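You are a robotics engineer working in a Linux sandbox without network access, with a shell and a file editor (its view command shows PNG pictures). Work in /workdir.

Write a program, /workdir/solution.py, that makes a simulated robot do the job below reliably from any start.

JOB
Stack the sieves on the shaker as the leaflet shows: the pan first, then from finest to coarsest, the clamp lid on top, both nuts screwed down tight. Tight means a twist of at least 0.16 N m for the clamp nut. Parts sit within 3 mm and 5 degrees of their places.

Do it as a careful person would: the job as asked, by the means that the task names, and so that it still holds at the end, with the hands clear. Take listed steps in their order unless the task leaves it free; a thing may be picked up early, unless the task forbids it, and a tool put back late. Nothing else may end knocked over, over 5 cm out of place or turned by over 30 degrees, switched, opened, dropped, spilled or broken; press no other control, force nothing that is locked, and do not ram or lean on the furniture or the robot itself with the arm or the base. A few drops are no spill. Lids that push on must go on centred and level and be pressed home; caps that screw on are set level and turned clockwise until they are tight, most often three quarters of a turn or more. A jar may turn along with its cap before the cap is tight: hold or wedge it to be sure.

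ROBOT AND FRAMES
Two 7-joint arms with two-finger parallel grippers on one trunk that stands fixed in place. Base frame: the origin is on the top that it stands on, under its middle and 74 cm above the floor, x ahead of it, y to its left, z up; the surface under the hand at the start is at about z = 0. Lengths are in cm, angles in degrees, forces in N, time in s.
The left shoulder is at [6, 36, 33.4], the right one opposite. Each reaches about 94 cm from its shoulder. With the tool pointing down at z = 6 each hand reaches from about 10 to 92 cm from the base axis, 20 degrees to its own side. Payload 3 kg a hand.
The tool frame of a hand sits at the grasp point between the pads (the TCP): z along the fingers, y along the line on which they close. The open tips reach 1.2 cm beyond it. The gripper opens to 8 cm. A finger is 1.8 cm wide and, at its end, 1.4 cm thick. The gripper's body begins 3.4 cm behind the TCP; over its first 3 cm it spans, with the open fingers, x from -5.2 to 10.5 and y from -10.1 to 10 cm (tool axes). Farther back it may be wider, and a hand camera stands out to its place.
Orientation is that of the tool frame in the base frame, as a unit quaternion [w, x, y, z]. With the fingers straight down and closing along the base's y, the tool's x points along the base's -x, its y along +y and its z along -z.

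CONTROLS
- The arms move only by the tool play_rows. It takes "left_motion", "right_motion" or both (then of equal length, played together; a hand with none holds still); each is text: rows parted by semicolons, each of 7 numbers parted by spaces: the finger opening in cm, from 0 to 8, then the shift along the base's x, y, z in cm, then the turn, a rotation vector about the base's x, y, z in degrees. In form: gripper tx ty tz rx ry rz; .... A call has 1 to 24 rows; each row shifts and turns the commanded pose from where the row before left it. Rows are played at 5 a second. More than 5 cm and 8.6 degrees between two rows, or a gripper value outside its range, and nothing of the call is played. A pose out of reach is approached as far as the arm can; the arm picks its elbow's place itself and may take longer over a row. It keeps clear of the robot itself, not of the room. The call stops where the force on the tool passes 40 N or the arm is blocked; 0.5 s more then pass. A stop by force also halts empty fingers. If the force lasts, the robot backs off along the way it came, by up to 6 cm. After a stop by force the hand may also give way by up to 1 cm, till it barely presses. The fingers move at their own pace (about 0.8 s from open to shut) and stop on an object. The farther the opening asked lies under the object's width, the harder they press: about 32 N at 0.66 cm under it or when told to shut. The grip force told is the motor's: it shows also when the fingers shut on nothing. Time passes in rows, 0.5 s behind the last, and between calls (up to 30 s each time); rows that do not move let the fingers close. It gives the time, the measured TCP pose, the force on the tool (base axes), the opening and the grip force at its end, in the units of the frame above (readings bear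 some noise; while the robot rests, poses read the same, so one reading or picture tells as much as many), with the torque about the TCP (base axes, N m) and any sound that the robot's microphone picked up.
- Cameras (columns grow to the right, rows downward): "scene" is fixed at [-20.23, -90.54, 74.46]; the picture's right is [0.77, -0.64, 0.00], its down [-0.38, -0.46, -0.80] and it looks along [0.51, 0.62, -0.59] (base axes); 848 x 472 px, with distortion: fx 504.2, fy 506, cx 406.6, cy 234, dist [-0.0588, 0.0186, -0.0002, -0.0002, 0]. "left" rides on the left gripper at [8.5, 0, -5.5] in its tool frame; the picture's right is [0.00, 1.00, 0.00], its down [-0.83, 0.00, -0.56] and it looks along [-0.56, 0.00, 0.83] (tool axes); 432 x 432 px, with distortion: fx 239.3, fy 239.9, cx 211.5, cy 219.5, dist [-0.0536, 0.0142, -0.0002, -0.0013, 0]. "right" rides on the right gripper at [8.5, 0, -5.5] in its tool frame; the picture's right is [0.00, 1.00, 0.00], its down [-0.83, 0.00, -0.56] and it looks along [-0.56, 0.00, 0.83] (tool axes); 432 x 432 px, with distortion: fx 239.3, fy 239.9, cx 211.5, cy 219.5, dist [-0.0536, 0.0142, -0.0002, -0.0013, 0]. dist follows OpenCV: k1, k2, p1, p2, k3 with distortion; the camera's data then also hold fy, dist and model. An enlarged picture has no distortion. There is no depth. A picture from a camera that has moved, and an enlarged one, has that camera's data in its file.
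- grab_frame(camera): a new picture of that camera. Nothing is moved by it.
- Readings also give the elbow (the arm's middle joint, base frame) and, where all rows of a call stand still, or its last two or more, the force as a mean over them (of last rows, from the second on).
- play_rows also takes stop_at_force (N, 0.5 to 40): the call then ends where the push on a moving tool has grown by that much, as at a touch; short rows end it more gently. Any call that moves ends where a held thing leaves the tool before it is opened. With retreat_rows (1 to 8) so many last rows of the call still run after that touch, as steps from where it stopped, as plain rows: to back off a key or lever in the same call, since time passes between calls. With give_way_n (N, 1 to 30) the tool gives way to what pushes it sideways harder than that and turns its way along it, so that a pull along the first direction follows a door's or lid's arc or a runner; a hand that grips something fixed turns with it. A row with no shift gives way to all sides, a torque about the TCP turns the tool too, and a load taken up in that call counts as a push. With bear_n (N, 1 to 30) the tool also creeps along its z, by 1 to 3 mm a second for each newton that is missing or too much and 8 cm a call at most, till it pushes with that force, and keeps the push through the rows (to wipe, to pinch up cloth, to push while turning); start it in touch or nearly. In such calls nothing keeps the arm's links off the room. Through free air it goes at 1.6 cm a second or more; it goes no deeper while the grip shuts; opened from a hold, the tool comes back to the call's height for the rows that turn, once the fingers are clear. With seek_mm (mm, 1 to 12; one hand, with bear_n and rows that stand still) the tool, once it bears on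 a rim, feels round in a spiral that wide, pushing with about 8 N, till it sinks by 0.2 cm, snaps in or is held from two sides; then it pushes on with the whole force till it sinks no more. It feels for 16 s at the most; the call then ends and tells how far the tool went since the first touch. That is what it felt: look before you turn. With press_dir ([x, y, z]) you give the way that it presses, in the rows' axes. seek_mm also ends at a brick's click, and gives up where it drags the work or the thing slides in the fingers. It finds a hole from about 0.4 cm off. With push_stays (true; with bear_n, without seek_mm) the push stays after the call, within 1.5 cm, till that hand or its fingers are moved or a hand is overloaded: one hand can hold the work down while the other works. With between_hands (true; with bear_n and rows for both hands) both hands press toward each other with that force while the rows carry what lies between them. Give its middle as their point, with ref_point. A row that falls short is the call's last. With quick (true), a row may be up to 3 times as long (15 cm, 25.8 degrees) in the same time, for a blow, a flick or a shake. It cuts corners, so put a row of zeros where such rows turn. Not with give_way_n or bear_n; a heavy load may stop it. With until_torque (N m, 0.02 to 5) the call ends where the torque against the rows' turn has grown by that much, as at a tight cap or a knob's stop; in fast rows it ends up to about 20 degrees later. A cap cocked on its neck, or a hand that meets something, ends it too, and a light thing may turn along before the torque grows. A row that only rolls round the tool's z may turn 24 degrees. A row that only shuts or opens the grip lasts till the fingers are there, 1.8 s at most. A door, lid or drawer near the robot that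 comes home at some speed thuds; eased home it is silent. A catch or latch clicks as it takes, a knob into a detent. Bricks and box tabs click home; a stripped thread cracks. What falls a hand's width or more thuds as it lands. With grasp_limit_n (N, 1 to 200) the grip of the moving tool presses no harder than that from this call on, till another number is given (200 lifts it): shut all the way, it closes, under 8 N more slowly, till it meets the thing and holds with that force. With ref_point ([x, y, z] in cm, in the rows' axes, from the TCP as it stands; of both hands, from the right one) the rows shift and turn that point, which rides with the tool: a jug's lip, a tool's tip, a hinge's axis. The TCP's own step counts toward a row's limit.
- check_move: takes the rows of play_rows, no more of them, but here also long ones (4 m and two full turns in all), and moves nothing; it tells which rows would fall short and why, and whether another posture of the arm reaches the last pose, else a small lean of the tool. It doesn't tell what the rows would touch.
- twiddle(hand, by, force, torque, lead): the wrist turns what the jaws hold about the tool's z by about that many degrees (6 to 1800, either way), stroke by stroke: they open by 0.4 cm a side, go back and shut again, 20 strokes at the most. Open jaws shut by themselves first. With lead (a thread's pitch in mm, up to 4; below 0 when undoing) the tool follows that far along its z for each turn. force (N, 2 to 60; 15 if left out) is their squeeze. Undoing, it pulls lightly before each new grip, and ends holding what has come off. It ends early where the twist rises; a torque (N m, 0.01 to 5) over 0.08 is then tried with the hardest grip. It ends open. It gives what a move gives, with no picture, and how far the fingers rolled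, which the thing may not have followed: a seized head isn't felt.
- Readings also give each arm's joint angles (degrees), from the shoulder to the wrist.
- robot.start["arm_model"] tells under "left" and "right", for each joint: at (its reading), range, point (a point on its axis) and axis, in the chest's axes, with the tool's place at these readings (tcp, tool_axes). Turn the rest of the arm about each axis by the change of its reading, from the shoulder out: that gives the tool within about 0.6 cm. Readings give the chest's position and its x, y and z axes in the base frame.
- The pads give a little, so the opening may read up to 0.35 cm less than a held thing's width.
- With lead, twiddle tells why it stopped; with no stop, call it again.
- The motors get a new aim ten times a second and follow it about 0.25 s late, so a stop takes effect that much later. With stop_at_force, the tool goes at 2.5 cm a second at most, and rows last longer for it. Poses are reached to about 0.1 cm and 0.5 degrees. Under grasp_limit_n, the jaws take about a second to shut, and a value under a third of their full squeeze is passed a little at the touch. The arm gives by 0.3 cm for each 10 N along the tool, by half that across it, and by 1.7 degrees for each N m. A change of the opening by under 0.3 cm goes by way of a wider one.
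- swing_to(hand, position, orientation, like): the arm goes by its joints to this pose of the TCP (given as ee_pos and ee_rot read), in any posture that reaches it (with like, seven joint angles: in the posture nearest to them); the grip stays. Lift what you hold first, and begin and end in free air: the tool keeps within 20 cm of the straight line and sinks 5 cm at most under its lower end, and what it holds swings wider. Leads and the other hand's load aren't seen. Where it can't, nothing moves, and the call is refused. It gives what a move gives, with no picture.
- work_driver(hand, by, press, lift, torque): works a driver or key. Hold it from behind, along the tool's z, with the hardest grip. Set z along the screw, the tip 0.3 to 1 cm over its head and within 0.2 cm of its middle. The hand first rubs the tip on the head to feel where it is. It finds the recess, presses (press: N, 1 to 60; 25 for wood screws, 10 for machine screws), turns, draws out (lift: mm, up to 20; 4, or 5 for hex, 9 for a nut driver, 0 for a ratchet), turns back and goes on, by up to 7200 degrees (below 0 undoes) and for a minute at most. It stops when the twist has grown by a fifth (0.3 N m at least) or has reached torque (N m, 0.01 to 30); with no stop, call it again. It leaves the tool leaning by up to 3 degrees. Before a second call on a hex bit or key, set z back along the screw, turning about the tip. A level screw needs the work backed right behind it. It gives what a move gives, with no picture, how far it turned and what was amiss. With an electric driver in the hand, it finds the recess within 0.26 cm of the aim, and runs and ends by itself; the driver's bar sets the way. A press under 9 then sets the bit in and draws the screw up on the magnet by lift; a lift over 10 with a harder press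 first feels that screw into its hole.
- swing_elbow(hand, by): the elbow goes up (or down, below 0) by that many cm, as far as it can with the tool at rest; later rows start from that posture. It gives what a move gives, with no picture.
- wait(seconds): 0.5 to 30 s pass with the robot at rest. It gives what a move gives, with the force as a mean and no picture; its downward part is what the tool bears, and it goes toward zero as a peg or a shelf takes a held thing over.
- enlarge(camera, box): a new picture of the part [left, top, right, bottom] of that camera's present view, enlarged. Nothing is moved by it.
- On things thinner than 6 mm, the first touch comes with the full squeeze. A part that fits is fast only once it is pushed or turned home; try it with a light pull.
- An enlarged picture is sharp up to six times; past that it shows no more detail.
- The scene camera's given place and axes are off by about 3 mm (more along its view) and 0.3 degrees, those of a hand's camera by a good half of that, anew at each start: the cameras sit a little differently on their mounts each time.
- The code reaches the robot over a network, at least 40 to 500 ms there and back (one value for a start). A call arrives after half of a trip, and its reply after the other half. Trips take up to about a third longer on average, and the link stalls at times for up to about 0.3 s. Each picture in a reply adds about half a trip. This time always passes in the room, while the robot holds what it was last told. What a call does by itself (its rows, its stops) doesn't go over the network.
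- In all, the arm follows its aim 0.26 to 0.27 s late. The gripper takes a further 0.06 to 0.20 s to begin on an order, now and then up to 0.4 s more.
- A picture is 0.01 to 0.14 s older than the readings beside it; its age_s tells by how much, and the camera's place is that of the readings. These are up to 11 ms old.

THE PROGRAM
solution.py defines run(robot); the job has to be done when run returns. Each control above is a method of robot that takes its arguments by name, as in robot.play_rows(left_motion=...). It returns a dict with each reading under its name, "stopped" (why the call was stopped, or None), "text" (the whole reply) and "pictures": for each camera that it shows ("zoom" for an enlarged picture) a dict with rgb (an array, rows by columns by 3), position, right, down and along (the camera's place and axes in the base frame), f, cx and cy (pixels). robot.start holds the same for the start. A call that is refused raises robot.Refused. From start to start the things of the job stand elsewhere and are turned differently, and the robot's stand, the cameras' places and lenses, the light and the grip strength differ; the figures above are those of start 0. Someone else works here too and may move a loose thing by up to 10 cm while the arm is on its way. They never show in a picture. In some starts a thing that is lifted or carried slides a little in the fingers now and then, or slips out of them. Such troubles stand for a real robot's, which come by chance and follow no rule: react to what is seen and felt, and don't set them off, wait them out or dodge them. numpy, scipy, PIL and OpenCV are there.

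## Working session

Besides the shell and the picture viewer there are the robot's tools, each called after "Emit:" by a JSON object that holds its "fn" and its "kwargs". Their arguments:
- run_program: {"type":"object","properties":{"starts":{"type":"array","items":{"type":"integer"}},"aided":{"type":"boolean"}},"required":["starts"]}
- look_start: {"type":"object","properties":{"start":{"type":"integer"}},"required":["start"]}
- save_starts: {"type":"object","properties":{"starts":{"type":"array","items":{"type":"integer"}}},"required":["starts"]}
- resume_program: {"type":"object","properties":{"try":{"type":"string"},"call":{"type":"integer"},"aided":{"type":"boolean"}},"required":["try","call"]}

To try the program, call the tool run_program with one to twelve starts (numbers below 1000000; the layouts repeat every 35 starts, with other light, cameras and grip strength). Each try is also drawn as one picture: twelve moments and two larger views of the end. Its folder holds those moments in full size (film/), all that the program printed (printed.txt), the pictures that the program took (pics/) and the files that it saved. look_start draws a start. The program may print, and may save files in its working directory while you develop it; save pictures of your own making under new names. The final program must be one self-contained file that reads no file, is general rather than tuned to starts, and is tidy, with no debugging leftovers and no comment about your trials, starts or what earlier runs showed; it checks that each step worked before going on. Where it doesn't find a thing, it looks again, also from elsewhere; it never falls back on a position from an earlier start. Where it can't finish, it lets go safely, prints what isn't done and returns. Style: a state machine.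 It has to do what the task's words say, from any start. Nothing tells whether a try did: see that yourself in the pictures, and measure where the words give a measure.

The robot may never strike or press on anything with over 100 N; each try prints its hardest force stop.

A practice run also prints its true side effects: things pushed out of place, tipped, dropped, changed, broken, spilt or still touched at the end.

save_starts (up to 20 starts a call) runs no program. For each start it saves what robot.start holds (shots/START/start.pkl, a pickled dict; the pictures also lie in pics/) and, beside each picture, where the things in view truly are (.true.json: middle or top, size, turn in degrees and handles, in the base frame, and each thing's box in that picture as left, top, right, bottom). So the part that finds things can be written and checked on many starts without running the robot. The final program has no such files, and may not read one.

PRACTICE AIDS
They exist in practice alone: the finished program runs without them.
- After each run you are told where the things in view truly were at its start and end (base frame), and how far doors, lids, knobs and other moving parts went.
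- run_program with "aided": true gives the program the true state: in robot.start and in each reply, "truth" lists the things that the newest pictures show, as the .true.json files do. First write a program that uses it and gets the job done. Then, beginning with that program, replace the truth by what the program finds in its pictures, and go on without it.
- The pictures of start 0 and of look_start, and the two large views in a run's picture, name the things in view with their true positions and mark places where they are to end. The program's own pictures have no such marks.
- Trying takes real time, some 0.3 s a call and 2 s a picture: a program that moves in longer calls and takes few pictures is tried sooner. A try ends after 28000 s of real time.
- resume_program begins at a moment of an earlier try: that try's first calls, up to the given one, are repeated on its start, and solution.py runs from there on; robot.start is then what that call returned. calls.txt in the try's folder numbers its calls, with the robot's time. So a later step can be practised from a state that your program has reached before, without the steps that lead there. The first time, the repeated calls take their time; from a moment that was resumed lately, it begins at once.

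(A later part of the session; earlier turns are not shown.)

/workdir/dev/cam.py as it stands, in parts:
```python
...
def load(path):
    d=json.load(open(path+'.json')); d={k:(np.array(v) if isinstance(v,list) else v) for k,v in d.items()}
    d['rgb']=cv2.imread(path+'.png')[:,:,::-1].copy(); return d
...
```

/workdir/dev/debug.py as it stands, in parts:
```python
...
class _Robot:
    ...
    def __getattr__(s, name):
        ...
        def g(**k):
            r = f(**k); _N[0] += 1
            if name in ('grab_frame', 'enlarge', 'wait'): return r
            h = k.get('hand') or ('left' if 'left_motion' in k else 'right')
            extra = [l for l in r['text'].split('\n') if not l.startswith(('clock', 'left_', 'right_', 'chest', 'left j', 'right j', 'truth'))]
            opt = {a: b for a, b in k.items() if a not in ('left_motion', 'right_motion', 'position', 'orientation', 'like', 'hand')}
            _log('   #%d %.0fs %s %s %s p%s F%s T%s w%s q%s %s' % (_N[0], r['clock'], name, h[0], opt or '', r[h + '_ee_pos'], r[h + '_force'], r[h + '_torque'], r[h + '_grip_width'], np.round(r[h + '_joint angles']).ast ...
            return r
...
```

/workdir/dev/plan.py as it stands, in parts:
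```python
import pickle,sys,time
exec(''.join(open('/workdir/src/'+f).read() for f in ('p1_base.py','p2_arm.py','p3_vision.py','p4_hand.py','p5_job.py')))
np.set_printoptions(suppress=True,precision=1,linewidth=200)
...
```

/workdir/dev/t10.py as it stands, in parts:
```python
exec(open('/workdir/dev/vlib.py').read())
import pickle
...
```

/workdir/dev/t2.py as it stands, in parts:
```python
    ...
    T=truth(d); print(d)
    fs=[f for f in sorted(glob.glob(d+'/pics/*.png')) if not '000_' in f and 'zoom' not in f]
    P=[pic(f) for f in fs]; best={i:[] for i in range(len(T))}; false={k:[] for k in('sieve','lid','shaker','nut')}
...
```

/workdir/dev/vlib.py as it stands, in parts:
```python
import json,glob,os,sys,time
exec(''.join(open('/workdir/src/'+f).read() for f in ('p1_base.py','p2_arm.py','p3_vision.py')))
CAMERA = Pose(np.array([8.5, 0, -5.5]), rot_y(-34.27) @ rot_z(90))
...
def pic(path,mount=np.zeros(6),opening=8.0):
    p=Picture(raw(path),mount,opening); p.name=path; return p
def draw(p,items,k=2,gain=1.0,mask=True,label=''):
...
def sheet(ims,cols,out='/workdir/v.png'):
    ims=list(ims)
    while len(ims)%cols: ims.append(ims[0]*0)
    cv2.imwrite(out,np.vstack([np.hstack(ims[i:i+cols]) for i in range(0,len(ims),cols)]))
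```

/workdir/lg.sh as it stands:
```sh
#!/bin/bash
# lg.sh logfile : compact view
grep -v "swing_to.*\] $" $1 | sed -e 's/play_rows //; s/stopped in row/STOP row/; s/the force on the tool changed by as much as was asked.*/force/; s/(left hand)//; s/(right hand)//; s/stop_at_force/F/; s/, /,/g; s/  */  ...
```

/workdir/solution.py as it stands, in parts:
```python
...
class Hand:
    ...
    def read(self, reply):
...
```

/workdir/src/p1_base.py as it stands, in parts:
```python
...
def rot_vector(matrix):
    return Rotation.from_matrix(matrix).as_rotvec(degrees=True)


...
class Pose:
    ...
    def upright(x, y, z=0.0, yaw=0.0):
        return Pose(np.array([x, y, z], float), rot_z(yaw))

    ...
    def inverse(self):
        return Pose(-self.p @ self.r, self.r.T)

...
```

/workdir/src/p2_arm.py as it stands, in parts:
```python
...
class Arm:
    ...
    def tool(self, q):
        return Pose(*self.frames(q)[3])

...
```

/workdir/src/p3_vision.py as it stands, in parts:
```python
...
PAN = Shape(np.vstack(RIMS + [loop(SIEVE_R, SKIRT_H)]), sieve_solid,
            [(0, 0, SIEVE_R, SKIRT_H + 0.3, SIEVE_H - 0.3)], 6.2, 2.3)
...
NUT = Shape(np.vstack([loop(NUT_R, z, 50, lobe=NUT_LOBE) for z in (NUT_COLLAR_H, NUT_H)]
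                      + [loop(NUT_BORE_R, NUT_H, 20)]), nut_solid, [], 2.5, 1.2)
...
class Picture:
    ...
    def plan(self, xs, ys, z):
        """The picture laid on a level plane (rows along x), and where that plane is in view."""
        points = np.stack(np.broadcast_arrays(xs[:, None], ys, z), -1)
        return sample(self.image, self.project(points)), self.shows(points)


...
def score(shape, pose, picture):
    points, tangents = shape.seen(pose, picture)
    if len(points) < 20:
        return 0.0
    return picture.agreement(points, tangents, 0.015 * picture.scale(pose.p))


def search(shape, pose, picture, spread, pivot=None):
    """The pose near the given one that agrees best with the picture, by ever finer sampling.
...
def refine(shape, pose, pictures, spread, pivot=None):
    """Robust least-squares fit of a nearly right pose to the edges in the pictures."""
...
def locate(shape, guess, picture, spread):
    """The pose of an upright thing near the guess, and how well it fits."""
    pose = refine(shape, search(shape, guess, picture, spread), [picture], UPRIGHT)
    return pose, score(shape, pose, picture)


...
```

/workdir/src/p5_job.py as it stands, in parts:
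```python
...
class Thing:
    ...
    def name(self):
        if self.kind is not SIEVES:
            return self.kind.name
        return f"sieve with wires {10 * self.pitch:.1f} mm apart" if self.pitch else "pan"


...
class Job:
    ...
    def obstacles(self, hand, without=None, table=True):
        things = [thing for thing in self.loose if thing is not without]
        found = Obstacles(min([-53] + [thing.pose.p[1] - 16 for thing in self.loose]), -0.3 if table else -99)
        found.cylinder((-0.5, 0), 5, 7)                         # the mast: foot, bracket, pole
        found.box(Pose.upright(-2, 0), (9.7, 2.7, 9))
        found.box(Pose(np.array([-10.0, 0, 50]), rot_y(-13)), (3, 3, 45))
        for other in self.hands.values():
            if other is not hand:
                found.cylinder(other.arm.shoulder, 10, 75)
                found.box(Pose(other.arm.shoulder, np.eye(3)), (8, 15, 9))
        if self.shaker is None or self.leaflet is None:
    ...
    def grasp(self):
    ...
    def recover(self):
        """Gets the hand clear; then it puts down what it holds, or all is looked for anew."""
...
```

```bash
cd /workdir && for k in 4 5 8 10 12 0; do echo "== $k"; ./lg.sh runs/027_start$k/log.txt 400 | sed -e 's/T\[[^]]*\] //; s/the force on the tool passed.*pose is now the measured one/LIMIT/; s/the held thing left.*one/LEFT/; s/stops so far[^]]*//' | grep -B5 -m2 -E '!! (grasp|seat)' | grep -v "^GRASP\|^APPR" | cut -c1-170; done
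```

```text
== 4
 pick [26.05 45.69 -0.43] r[ 0. 0. 15.]
 #170 222s l p[24.81,50.68,6.32] F[-0.3,0.3,-0.2] w3.04 q[-30,6,-2,161,-14,47,-5]   err [ 0.01 0.03 -0.11] [-0.02 0.19 -0.15]
 #171 224s l {'F': 6} p[24.86,50.61,2.72] F[-0.2,-1.3,-0.2] w3.04 q[-34,14,0,160,-16,41,-3] [']  err [ 0.06 -0.04 0.29] [0.01 0.19 0.32]
 !! grasp Trouble('the left hand did not get through (STOP row 2 : LIMIT)')
--
 #216 294s swing_to l p[40.01,10.94,29.77] F[-0.2,0.6,-1.0] w0.46 q[21,-2,24,125,-18,86,-29] [']
 grip [-1.54 -5.13 1.52] [ 0.7 -9.75 0.48] w 0.46 score 0.92
SEAT begins after call 218
 #219 298s l p[39.96,10.79,29.1] F[0.5,-0.6,-0.5] w0.46 q[23,5,26,120,-24,96,-24] [']  err [-0.06 -0.08 0. ] [ 0.22 -0.21 -0. ]
 #220 303s l {'F': 8} p[40.06,10.81,18.14] F[-0.5,0.6,-1.0] w0.46 q[23,15,25,124,-28,84,-17] ['] [-0.01 0.31 -0.04]
 !! seat Trouble("the left hand did not get through (STOP row 7 : force
== 5
 pick [44.54 -7.2 0.12] r[ -0. -0. -180.]
 #165 197s r p[44.53,-12.37,7.1] F[-0.4,0.0,-0.4] w3.03 q[29,16,2,146,-2,19,-148]   err [-0.04 -0.01 0.09] [0.12 0.13 0.14]
 #166 199s r {'F': 6} p[44.63,-12.34,5.03] F[0.1,0.3,1.5] w3.03 q[29,19,2,145,-2,16,-147] ["STOP row 3 : force  err [0.06 0.02 2.02] [ 0.23 0.13 -0.31]
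 !! grasp Trouble("the right hand did not get through (STOP row 3 : force
--
 #197 244s r {'F': 6} p[34.71,-9.22,2.98] F[0.1,-0.4,-0.3] w3.03 q[45,18,-1,155,6,7,-36]   err [ 0.08 0.04 -0.03] [ 0.28 0.21 -0.03]
 #198 245s r p[34.58,-9.26,3.09] F[-0.4,-0.3,0.2] w3.03 q[47,18,-3,155,5,6,-35]   err [-0.05 -0. 0.08] [ 0.03 -0.41 -0.03]
 #199 246s r p[34.62,-9.21,3.08] F[-0.6,0.3,-0.2] w0.3 q[47,18,-3,155,5,6,-35] 
 grip [-0.06 -5.09 3. ] [-0.15 0.46 -0.01] w 0.3 score 0.83
 #202 250s r p[34.61,-9.34,10.26] F[1.1,-0.3,0.2] w0.0 q[48,3,-5,158,1,19,-32] ['STOP row 9 : LEFT']  err [-0.03 -0.11 -1.74] [-0.15 0.1 -0.04]
 !! grasp Trouble('the right hand did not get through (STOP row 9 : LEFT)')
== 8
 #123 127s r p[39.96,-14.06,9.11] F[0.1,1.0,-1.3] w0.39 q[30,7,3,155,-1,18,-66]   err [ 0.01 -0.1 0.03] [-0.03 0.02 -0.11]
 #124 128s r p[40.03,-13.96,9.14] F[-0.3,0.0,-1.9] w0.39 q[30,7,3,155,-2,19,-66]   err [0.07 0.04 0.04] [-0.04 0.09 0.38]
 #125 128s r p[39.94,-13.91,9.07] F[-0.1,-0.8,-1.2] w0.39 q[30,7,3,155,-2,18,-65]   err [-0.05 0.05 -0.05] [-0.07 -0.48 -0.14]
 #126 129s r p[39.95,-13.92,9.14] F[0.3,0.2,-1.1] w0.39 q[30,7,3,155,-2,18,-66]   err [0. 0.02 0.05] [-0.01 0.16 0.08]
 #127 131s r {'F': 5} p[40.02,-14.05,8.22] F[-0.9,-0.2,-0.7] w0.39 q[30,9,3,155,-2,17,-66]   err [ 0.06 -0.08 0.02] [-0.05 -0.01 0.07]
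 !! seat Trouble('the pan does not lie in the fingers as it should')
--
 pick [ 26.97 -38.09 -0.42] r[ 0. 0. 15.]
 #220 280s r p[28.35,-42.95,6.4] F[-0.1,1.1,-0.5] w3.03 q[-9,5,-1,163,-20,47,-7]   err [ 0.01 0.05 -0.06] [-0.08 0.41 0.16]
 #221 283s r {'F': 6} p[28.39,-43.06,2.7] F[0.8,-0.2,0.3] w3.03 q[-9,14,-2,161,-22,40,-4] ["STOP row 2 : force  err [ 0.05 -0.06 0.24] [ 0. -0.2 -0.2]
 !! grasp Trouble("the right hand did not get through (STOP row 2 : force
== 10
 #93 118s l p[21.86,-2.14,6.52] F[-0.2,1.0,-0.1] w3.03 q[62,13,5,153,-4,14,-94]   err [0.1 0.02 0.08] [-0.22 -0.07 -0.07]
 #94 120s l {'F': 6} p[21.73,-2.23,2.43] F[0.4,-1.0,2.4] w3.02 q[64,21,3,151,-7,8,-92]   err [-0.03 -0.07 -0.01] [ 0.23 -0.01 0.05]
 #95 123s l p[21.73,-2.25,2.44] F[-0.4,-0.5,4.6] w0.4 q[63,21,3,151,-7,8,-92] 
 grip [ 0.06 -5.26 2.99] [-0.7 3.18 0.16] w 0.4 score 0.60
 #98 128s l p[21.68,-2.12,11.31] F[0.0,0.2,-0.5] w0.34 q[59,4,9,154,0,23,-97]   err [-0.09 0.06 -0.15] [ 0. 0.48 -0.01]
 !! grasp Trouble('the pan is not in the fingers')
--
 pick [ 32.71 -28.54 -0.29] r[ 0. 0. -13.]
 #372 558s r p[32.77,-28.64,5.6] F[0.3,0.0,0.1] w5.46 q[-9,14,16,152,12,53,11]   err [ 0.04 -0.03 0.03] [-0.2 0. 0.03]
 #373 561s r {'F': 6} p[32.74,-28.5,1.52] F[0.8,0.4,0.2] w5.46 q[-8,22,15,150,10,47,11] ["STOP row 3 : force  err [ 0.01 0.11 -0.05] [-0.21 -0.1 0.03]
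 !! grasp Trouble("the right hand did not get through (STOP row 3 : force
== 12
 pick [15.59 23.74 -0.33] r[0. 0. 0.]
 #254 308s r p[15.57,18.54,6.62] F[-0.2,1.0,0.4] w3.0 q[39,36,37,122,0,35,71]   err [ 0.04 -0.08 0.09] [ 0.02 -0.36 -0.09]
 #255 311s r {'F': 6} p[15.53,18.7,2.67] F[0.9,0.3,0.6] w3.0 q[41,42,34,120,-2,32,71] ["STOP row 3 : force  err [-0. 0.08 0.14] [-0.21 0.11 -0.05]
 !! grasp Trouble("the right hand did not get through (STOP row 3 : force
== 0
 #169 195s r p[44.71,-39.2,7.01] F[0.4,0.4,0.3] w3.05 q[-3,9,-2,158,0,13,-20]   err [0.03 0.02 0.03] [-0.13 -0.25 -0.21]
 #170 198s r {'F': 6} p[44.61,-39.25,3.04] F[0.7,0.1,1.0] w3.05 q[-4,18,0,156,2,7,-21]   err [-0.07 -0.03 0.06] [ 0.16 0.13 -0.21]
 #171 199s r p[44.61,-39.25,3.04] F[0.6,0.3,-0.5] w0.42 q[-4,18,0,156,2,7,-21] 
 grip [0.02 5.08 2.96] [ 0.05 0.19 -0.27] w 0.42 score 0.80
 #174 203s r p[44.73,-39.25,10.05] F[0.3,-0.1,0.3] w0.0 q[-3,3,-1,158,0,19,-20] ['STOP row 9 : LEFT']  err [ 0.02 -0.05 -1.9 ] [-0.03 0.09 -0. ]
 !! grasp Trouble('the right hand did not get through (STOP row 9 : LEFT)')
--
 #245 299s r p[22.37,1.98,6.88] F[0.3,-0.1,-0.1] w2.97 q[64,12,3,153,-2,15,-67]   err [ 0.1 -0.09 -0.06] [-0.04 -0.01 -0.05]
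 #246 301s r {'F': 6} p[22.24,2.09,2.92] F[0.1,0.3,0.4] w2.97 q[64,20,2,151,-3,9,-66]   err [-0.03 0.02 -0.02] [-0.04 -0.01 -0.05]
 #247 303s r p[22.24,2.09,2.92] F[-0.2,0.4,0.9] w0.43 q[64,20,2,151,-3,9,-66] 
 grip [0.13 5.07 2.86] [ 0.29 0.47 -0.04] w 0.43 score 0.82
 #250 307s r p[22.22,2.07,11.99] F[0.0,0.8,-0.3] w0.0 q[62,3,5,154,-1,24,-67]   err [-0.08 0. 0.09] [-0.08 -0.33 -0.05]
 !! grasp Trouble('the sieve with wires 5.6 mm apart is not in the fingers')
```

```bash
cd /workdir && ./lg.sh runs/027_start9/log.txt 400 | sed -e 's/T\[[^]]*\] //; s/ q\[[^]]*\]//' | grep -E "placed|plan lid|\{'F': 5\}|!!|calibration" | awk '/placed|calib/{print; next} /plan lid/{n++} n==1||n==4{print}' | cut -c1-150
```

```text
 calibration 5 [ 0.01 -0.13 -0.27 0.02 0.05 0.14] [35.03 14.97 -0. ] r[-0.1 -0. 0.1] 0.025
 calibration 5 [ 0.22 -0.01 -0.31 -0.04 0.11 -0.07] [34.95 14.84 0.03] r[-0.1 0. -0. ] 0.017
 placed pan [-0. -0.02 -0. ] r[-0.2 -0.4 0.1] score 0.81
 placed sieve with wires 1.6 mm apart [-0.16 -0.1 0. ] r[0.2 0.3 0.1] score 0.80
 placed sieve with wires 3.0 mm apart [-0.11 -0.15 0.01] r[ 0.2 -0.2 -0.2] score 0.80
 placed sieve with wires 5.7 mm apart [ 0.04 -0.08 0.04] r[ 0.2 -0.1 0.4] score 0.86
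 placed sieve with wires 11.3 mm apart [0.19 0.15 0.02] r[ 0.3 -0.1 -0.3] score 0.58
 plan lid left grip [0. 0. 3.5] pick [55.57 50.31 -0.46] r[ 0. 0. 101.2] [-16. 15. -0. 134. 0. 30. 85.] place [34.95 14.89 20.3 ] r[ -0.1 0.1 -90. ] [
 #362 489s l {'F': 5} p[35.04,14.9,25.51] F[-0.9,-0.2,-1.7] w2.18   err [-0.01 0. 0.02] [-0.1 0.05 0.19]
 #366 493s l {'F': 5} p[35.06,15.0,24.51] F[-0.2,0.3,-1.9] w2.18 ["STOP row 3 : force  err [ 0.01 -0.01 0.78] [ 0.06 -0.07 0.23]
 #372 499s l {'F': 5} p[35.11,14.94,24.47] F[0.0,0.1,-0.9] w2.18 ["STOP row 3 : force  err [ 0.01 -0.04 0.73] [-0.14 -0.17 0.11]
 #379 506s l {'F': 5} p[35.1,14.9,24.51] F[0.6,-0.2,-1.8] w2.18 ["STOP row 3 : force  err [ 0.02 -0.02 0.81] [ 0.09 0.07 -0.1 ]
 #383 510s l {'F': 5} p[35.14,14.96,24.54] F[0.3,0.6,-1.5] w2.18 ["STOP row 3 : force  err [-0.03 -0.01 0.8 ] [-0.36 -0.1 -0.15]
 #391 518s l {'F': 5} p[35.12,15.1,24.53] F[-0.4,0.0,-0.7] w2.18 ["STOP row 3 : force  err [-0. -0.02 0.8 ] [ 0.09 -0.13 0.06]
 #395 522s l {'F': 5} p[35.09,15.08,24.56] F[-0.2,-0.6,-1.6] w2.18 ["STOP row 3 : force  err [0.06 0.02 0.84] [0.11 0.18 0.04]
 #399 526s l {'F': 5} p[34.98,15.1,24.51] F[-0.5,-0.4,-1.7] w2.18 ["STOP row 3 : force  err [0.01 0.11 0.77] [-0.02 -0.04 0.26]
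 #410 536s l {'F': 5} p[35.02,14.84,24.6] F[0.5,1.0,-1.9] w2.18 ["STOP row 2 : force  err [-0.07 0.04 0.88] [0.02 0.08 0.04]
 #421 547s l {'F': 5} p[35.13,14.88,24.58] F[-0.2,0.0,-1.4] w2.18 ["STOP row 3 : force  err [-0.09 0.05 0.87] [ 0.06 0.53 -0.09]
 #432 558s l {'F': 5} p[35.17,14.99,24.6] F[-1.4,0.0,-1.7] w2.18 ["STOP row 3 : force  err [-0.11 0.03 0.85] [ 0.04 0.26 -0. ]
 #443 568s l {'F': 5} p[35.14,15.12,24.64] F[-0.9,-0.2,-2.5] w2.18 ["STOP row 3 : force  err [-0.1 -0.03 0.9 ] [-0.04 0.14 -0.12]
 #454 579s l {'F': 5} p[35.03,15.19,24.6] F[-0.6,-0.8,-1.8] w2.18 ["STOP row 3 : force  err [-0.04 -0.07 0.85] [ 0.07 -0.04 -0.07]
 #458 583s l {'F': 5} p[34.94,15.14,24.49] F[0.1,-0.1,-1.9] w2.18 ["STOP row 3 : force  err [-0. -0.01 0.76] [ 0.08 -0.05 -0.01]
 #462 587s l {'F': 5} p[34.85,15.05,24.52] F[0.7,-0.8,-1.7] w2.18 ["STOP row 3 : force  err [-0.02 -0.02 0.79] [ 0.01 -0.12 -0.15]
 #468 593s l {'F': 5} p[34.96,14.9,24.57] F[-0.2,-0.6,-2.4] w2.18 ["STOP row 3 : force  err [0.03 0.03 0.84] [0.35 0.13 0.19]
 !! seat Trouble('the lid does not go in')
 plan lid left grip [0. 0. 3.5] pick [ 36. -20. 0.] r[ 0. 0. -40.] [ 61. 30. 0. 108. -0. 42. 22.] place [34.95 14.89 20.3 ] r[ -0.1 0.1 -90. ] [ 38. -
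 #814 1001s l {'F': 5} p[34.97,14.86,26.29] F[-0.1,-0.1,-1.6] w2.2 ["STOP row 4 : force  err [-0.09 -0.04 0.59] [ 0.32 -0.37 -0.24]
 #825 1012s l {'F': 5} p[34.9,14.89,25.87] F[0.6,-0.1,-2.2] w2.2   err [-0.11 -0.02 0.18] [ 0.08 -0.1 -0.05]
 #832 1019s l {'F': 5} p[35.14,14.94,24.73] F[-0.3,-0.2,-1.9] w2.2 ["STOP row 3 : force  err [ 0.07 -0.11 0.77] [ 0.01 -0.07 0.04]
 #837 1024s l {'F': 5} p[35.0,14.94,23.98] F[0.8,0.1,-2.0] w2.2   err [-0.08 -0.06 0.02] [ 0.39 0.25 -0.09]
 #840 1027s l {'F': 5} p[34.99,14.98,23.92] F[-0.6,1.2,-1.4] w2.2 ["STOP row 2 : force  err [-0.04 0.06 0.29] [ 0.01 -0.28 0.31]
 placed lid [-0.06 -0.04 0.03] r[ 0.4 -0.3 0.4] score 0.66
 placed nut [-0.08 -0.02 -1.54] r[ 0.1 -0.1 -92.1] score 0.77
 placed nut [ 0.06 0. -1.63] r[ -0. 0.1 -129.3] score 0.63
```

```bash
cd /workdir && cat > dev/rl.py <<'EOF'
import json,glob,os,sys,time,pickle,io,re
exec(''.join(open('/workdir/src/'+f).read() for f in ('p1_base.py','p2_arm.py','p3_vision.py','p4_hand.py','p5_job.py')))
_v=open('/workdir/dev/vlib.py').read(); exec(_v[_v.index('def raw'):])
np.set_printoptions(suppress=True,precision=2,linewidth=200)
class _U(pickle.Unpickler):
    def persistent_load(s,k): return None if k in('robot','none') else globals()[k]
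    def find_class(s,m,n): return globals()[n] if n in('Job','Hand','Arm','Pose','Thing','Plan','State','Obstacles') else super().find_class(m,n)
def state(f): return _U(open(f,'rb')).load()
def picfiles(d):
    fs=sorted((f for f in glob.glob(d+'/pics/*.png') if not os.path.basename(f).startswith('000')),key=lambda f:int(os.path.basename(f).split('_')[0]))
    ns=[int(l.split()[0]) for l in open(d+'/calls.txt') if l.split()[-1] in('grab_frame','enlarge')]
    return dict(zip(ns[len(ns)-len(fs):],fs))
def before(P,n): return P[max(k for k in P if k<=n)]
def ps(p): return '%s r%s'%(p.p,rot_vector(p.r).round(1))
EOF
cat > dev/t12.py <<'EOF'
exec(open('/workdir/dev/rl.py').read())
for d in sorted(glob.glob('runs/027*')):
    P=picfiles(d); s=''
    for f in sorted(glob.glob(d+'/st_*grasp.pkl')):
        job,_,n=state(f); th=job.thing; p=pic(before(P,n),job.hand.mount,job.hand.opening); old=job.plan.pick
        g=Pose.upright(*old.p[:2],0,old.yaw)
        new,fit=locate(th.shape,g,p,(.9,.9,0,0,0,th.kind.period and 4))
        s+=' %s %.2f>%.2f(%.2f)'%(th.name[0],old.p[2],new.p[2],fit)
    print(d[-2:],s)
EOF
python dev/t12.py
```

```text
t0  p 0.07>0.08(0.75) s 0.08>0.08(0.86) s 0.09>0.09(0.86) s 0.09>0.09(0.87) s 0.03>0.04(0.79) s 0.07>0.07(0.71) s 0.12>0.12(0.87) l 0.05>0.05(0.86) n 0.02>0.01(0.71) n -0.09>0.09(0.80) n 0.09>0.07(0.66)
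t1  p 0.09>0.10(0.75) s 0.11>0.12(0.77) s 0.07>0.08(0.78) s 0.03>0.04(0.81) s -0.21>0.14(0.73) l 0.04>0.09(0.89) n -0.31>-0.14(0.84) n -0.10>-0.10(0.75) n -0.07>-0.09(0.79)
10  p -0.43>0.09(0.74) p 0.09>0.08(0.60) s 0.03>0.03(0.79) s 0.04>0.04(0.78) s 0.15>0.14(0.97) s 0.12>0.12(0.82) l 0.01>0.03(0.85) n -0.29>0.13(0.82) n -0.32>0.16(0.85) n -0.02>-0.05(0.79) n -0.07>-0.06(0.77)
11  s 0.04>0.05(0.82) s 0.10>0.10(0.86) s 0.11>0.12(0.90) s 0.08>0.08(0.91) s 0.13>0.12(0.89) s 0.09>0.10(0.64) p 0.05>0.05(0.75) l 0.05>0.05(0.91) n -0.29>0.18(0.89)
12  p 0.08>0.10(0.74) s -0.30>0.11(0.84) s 0.08>0.09(0.72) s -0.33>0.14(0.77) s 0.13>0.13(0.83) s 0.10>0.10(0.86) l 0.06>0.08(0.88) n 0.05>-0.02(0.62) n -0.06>-0.05(0.77)
t2  s 0.11>0.11(0.84) s 0.10>0.11(0.83) s 0.13>0.12(0.84) s 0.08>0.09(0.95) s 0.16>0.16(0.96) s 0.15>0.16(0.96) s 0.13>0.13(0.76) s 0.07>0.07(0.59) s 0.06>0.07(0.57)
t4  p 0.07>0.08(0.81) s 0.04>0.05(0.89) s -0.43>0.12(0.88) s 0.11>0.12(0.92) s 0.06>0.06(0.86) s 0.10>0.10(0.87) s 0.10>0.10(0.80) l 0.02>0.02(0.89) n 0.04>0.03(0.61) n -0.08>-0.05(0.73)
t5  p 0.10>0.10(0.66) s 0.07>0.09(0.85) s 0.12>0.13(0.87) s 0.11>0.11(0.83) s 0.16>0.16(0.86) s 0.11>0.11(0.92) s 0.06>0.06(0.79) l 0.05>0.05(0.89) n -0.06>-0.02(0.75) n -0.03>-0.05(0.69)
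t6  p 0.02>0.03(0.90) s 0.11>0.11(0.88) s 0.05>0.06(0.89) s 0.13>0.12(0.92) s 0.11>0.13(0.84) l 0.10>0.10(0.90) n -0.10>-0.08(0.65) n -0.09>-0.10(0.73) n -0.08>-0.07(0.76)
t7  p 0.06>0.07(0.80) s 0.06>0.08(0.88) s 0.11>0.10(0.97) s 0.10>0.10(0.97) s 0.07>0.07(0.97) s 0.09>0.10(0.97)
t8  p -0.02>0.09(0.91) p 0.12>0.11(0.90) s 0.06>0.07(0.80) s -0.42>0.13(0.89) s 0.12>0.13(0.91) s 0.07>0.08(0.84) s 0.09>0.10(0.89) l 0.06>0.06(0.90) n -0.20>0.18(0.84) n 0.03>0.05(0.66) n -0.23>-0.00(0.76)
t9  p 0.06>0.07(0.76) s 0.06>0.08(0.85) s 0.01>0.03(0.87) s 0.01>0.02(0.87) s 0.08>0.09(0.93) l -0.07>0.01(0.92) l 0.04>0.04(0.77) l 0.02>0.02(0.80) l 0.02>0.02(0.77) n -0.15>-0.07(0.74) n -0.13>-0.03(0.68) n -0.06>-0.09(0.73)
```

```bash
cd /workdir && cat > dev/t13.py <<'EOF'
exec(open('/workdir/dev/rl.py').read())
d='runs/027_start8'; P=picfiles(d)
job,_,n=state(sorted(glob.glob(d+'/st_*recover.pkl'))[0]); ims=[]
for k in sorted(k for k in P if k<=n)[-3:]:
    p=pic(P[k],job.hand.mount,0.39); S=p.tool*job.grip
    S2=refine(PAN,search(PAN,S,p,(0.4,.1,.6,0,6,0),p.tool),[p],(0.3,0.1,0.5,1,5,1),p.tool); S3=refine(PAN,S,[p],(0.3,0.1,0.5,1,5,1),p.tool)
    print(k,score(PAN,S,p),ps(p.tool.inverse()*S2),score(PAN,S2,p),ps(p.tool.inverse()*S3),score(PAN,S3,p))
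    ims.append(draw(p,[(PAN,S3)],1,gain=1.2))
sheet(ims,3)
import subprocess
sc=[float(l.split()[-1]) for f in glob.glob('runs/027*/log.txt') for l in open(f) if l.startswith('  grip') and ' w 0.' in l]
print(np.percentile(sc,[0,1,2,5,10,50]))
EOF
python dev/t13.py
```

```text
115 0.862633574528321 [0.1  5.05 2.75] r[  0.2 179.7   0.2] 0.8747472296750338 [0.1  5.05 2.76] r[  0.1 179.7   0.3] 0.8921463151787645
119 0.8715606476593906 [0.12 5.05 2.73] r[  0.2 179.7  -0.1] 0.8712335736650568 [0.12 5.05 2.73] r[  0.2 179.7  -0.1] 0.8707713929721862
129 0.6467829865860928 [0.76 4.94 2.55] r[  -0.3 -177.1    0.1] 0.4745222904064294 [0.1  5.05 2.74] r[  0.1 179.6  -0.1] 0.6503819787359546
[0.52 0.55 0.57 0.63 0.67 0.8 ]
```

```bash
cd /workdir && cat > dev/t14.py <<'EOF'
exec(open('/workdir/dev/rl.py').read())
ims=[]
for d in sorted(glob.glob('runs/027*')):
    P=picfiles(d); F=sorted(glob.glob(d+'/st_*_start_nut.pkl'))
    for f in F:
        job,_,n=state(f); s=''
        for k in [k for k in P if k<=n][-3:]+[min(k for k in P if k>n)]:
            p=pic(P[k],job.hand.mount,job.hand.opening-.3); S=p.tool*job.grip; pr=(0.1,0.05,0.2,0.5,1,5)
            c=[refine(NUT,S,[p],pr,p.tool),refine(NUT,search(NUT,S,p,(0.3,.1,.5,0,3,8),p.tool),[p],pr,p.tool)]
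            b=max(c,key=lambda x:score(NUT,x,p)); g=p.tool.inverse()*b
            s+=' | %s %.0f %.2f'%((g.p-job.grip.p)[[0,2]],rot_vector(g.r@job.grip.r.T)[1],score(NUT,b,p))
        ims.append(draw(p,[(NUT,b)],2,gain=2,mask=False)[440:740,280:580])
        print(d[-2:],'%.2f'%job.hand.opening,s)
sheet(ims[:10],5)
EOF
python dev/t14.py; grep -h "bear_n" runs/027*/log.txt | grep -c . ;  grep -h "seek" runs/027*/log.txt | cut -c1-250
```

```text
t0 3.73  | [-0.26  0.13] 0 0.62 | [-0.09  0.02] 1 0.85 | [-0.07  0.01] 1 0.78 | [-0.08  0.01] 1 0.80
t0 3.71  | [-0.29  0.21] -1 0.77 | [-0.15  0.15] 2 0.80 | [-0.25  0.19] 0 0.84 | [-0.4   0.27] -1 0.84
t1 3.70  | [-0.16  0.04] -1 0.69 | [-0.11 -0.01] 1 0.81 | [-0.1  0.1] 1 0.82 | [-0.08  0.1 ] 3 0.83
t1 3.75  | [-0.15  0.06] 1 0.70 | [-0.22  0.1 ] 0 0.89 | [-0.21  0.08] -0 0.84 | [-0.26  0.11] -1 0.73
10 3.72  | [ 0.24 -0.17] 1 0.80 | [-0.3   0.13] -1 0.89 | [-0.13  0.08] 1 0.83 | [-0.2   0.13] 1 0.79
10 3.76  | [ 0.34 -0.28] 1 0.76 | [-0.12 -0.03] 1 0.83 | [-0.11 -0.05] 1 0.79 | [-0.29  0.05] -1 0.76
12 3.72  | [-0.22  0.09] -2 0.71 | [-0.08  0.01] 1 0.88 | [-0.16  0.05] 1 0.83 | [-0.02 -0.03] 2 0.76
12 3.72  | [-0.36  0.13] -3 0.64 | [ 0.05 -0.11] 1 0.88 | [-0.15 -0.01] -1 0.81 | [-0.17  0.01] -1 0.81
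t4 3.76  | [-0.25  0.14] -2 0.76 | [-0.19  0.11] 1 0.86 | [-0.16  0.09] 1 0.86 | [-0.26  0.14] 0 0.79
t4 3.74  | [-0.06 -0.04] -1 0.63 | [-0.05 -0.04] 0 0.89 | [-0.14  0.01] -1 0.83 | [-0.22  0.06] -1 0.77
t5 3.68  | [-0.03 -0.09] 1 0.67 | [-0.04 -0.09] 1 0.89 | [-0.02 -0.05] -0 0.79 | [-0.02 -0.06] -0 0.82
t5 3.67  | [-0.06 -0.05] -0 0.75 | [-0.08 -0.05] 1 0.84 | [-0.11  0.01] 2 0.88 | [-0.13  0.03] 2 0.85
t6 3.73  | [-0.25  0.03] 0 0.73 | [-0.21  0.01] 1 0.89 | [-0.24  0.01] -0 0.81 | [-0.24  0.02] 0 0.89
t6 3.72  | [-0.05 -0.15] 0 0.78 | [-0.08 -0.14] 0 0.88 | [-0.1  -0.12] 0 0.87 | [-0.1  -0.13] 0 0.84
t8 3.74  | [-0.29  0.08] -1 0.64 | [-0.1  -0.02] 2 0.87 | [-0.26  0.08] -0 0.81 | [-0.04 -0.05] 1 0.86
t8 3.73  | [-0.13 -0.13] -1 0.79 | [-0.02 -0.19] -0 0.85 | [-0.03 -0.19] -0 0.84 | [-0.13 -0.13] -1 0.88
t9 3.74  | [-0.38  0.11] -3 0.63 | [-0.06 -0.06] 1 0.89 | [-0.02 -0.07] 1 0.75 | [-0.06 -0.05] 1 0.82
t9 3.74  | [-0.02 -0.07] 0 0.65 | [-0.24  0.05] 1 0.84 | [-0.16  0.01] 1 0.84 | [-0.17  0.  ] 1 0.79
23
   #477 621s play_rows l {'bear_n': 4, 'seek_mm': 3} p[35.0, 13.85, 25.05] F[1.8, 0.0, -0.5] T[0.03, 0.0, 0.0] w3.72 q[39, -26, -2, 158, -1, 48, -62] ['the left tool went since the first touch: [0.0, 0.0, 0.0]', 'stopped in row 6 (left hand): it sank
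   #467 826s play_rows r {'bear_n': 4, 'seek_mm': 3} p[34.99, 1.25, 24.98] F[0.5, -0.1, 0.4] T[0.01, -0.02, -0.02] w3.74 q[55, -6, -3, 139, 0, 47, -48] ['the right tool went since the first touch: [-0.08, 0.16, -0.7]', 'stops so far: 1, the hardest a
   #413 532s play_rows r {'bear_n': 4, 'seek_mm': 3} p[35.09, 18.86, 24.92] F[0.3, -0.8, 0.7] T[-0.03, 0.01, 0.0] w3.66 q[60, 17, 2, 108, -1, 55, -37] ['the right tool went since the first touch: [0.16, -0.04, -0.72]', 'stopped in row 6 (right hand):
   #423 882s play_rows r {'bear_n': 4, 'seek_mm': 3} p[30.02, 11.2, 24.9] F[-0.4, 0.2, 1.5] T[0.03, -0.03, 0.02] w3.72 q[59, 3, 4, 128, 0, 50, -17] ['the right tool went since the first touch: [0.0, 0.0, 0.0]', 'stopped in row 6 (right hand): it sank
   #520 638s play_rows r {'bear_n': 4, 'seek_mm': 3} p[34.99, -6.33, 25.05] F[-0.8, 0.7, 0.0] T[-0.01, 0.01, -0.05] w3.74 q[42, -16, 3, 149, 2, 47, -36] ['the right tool went since the first touch: [-0.02, -0.09, -0.65]', 'stopped in row 6 (right han
```

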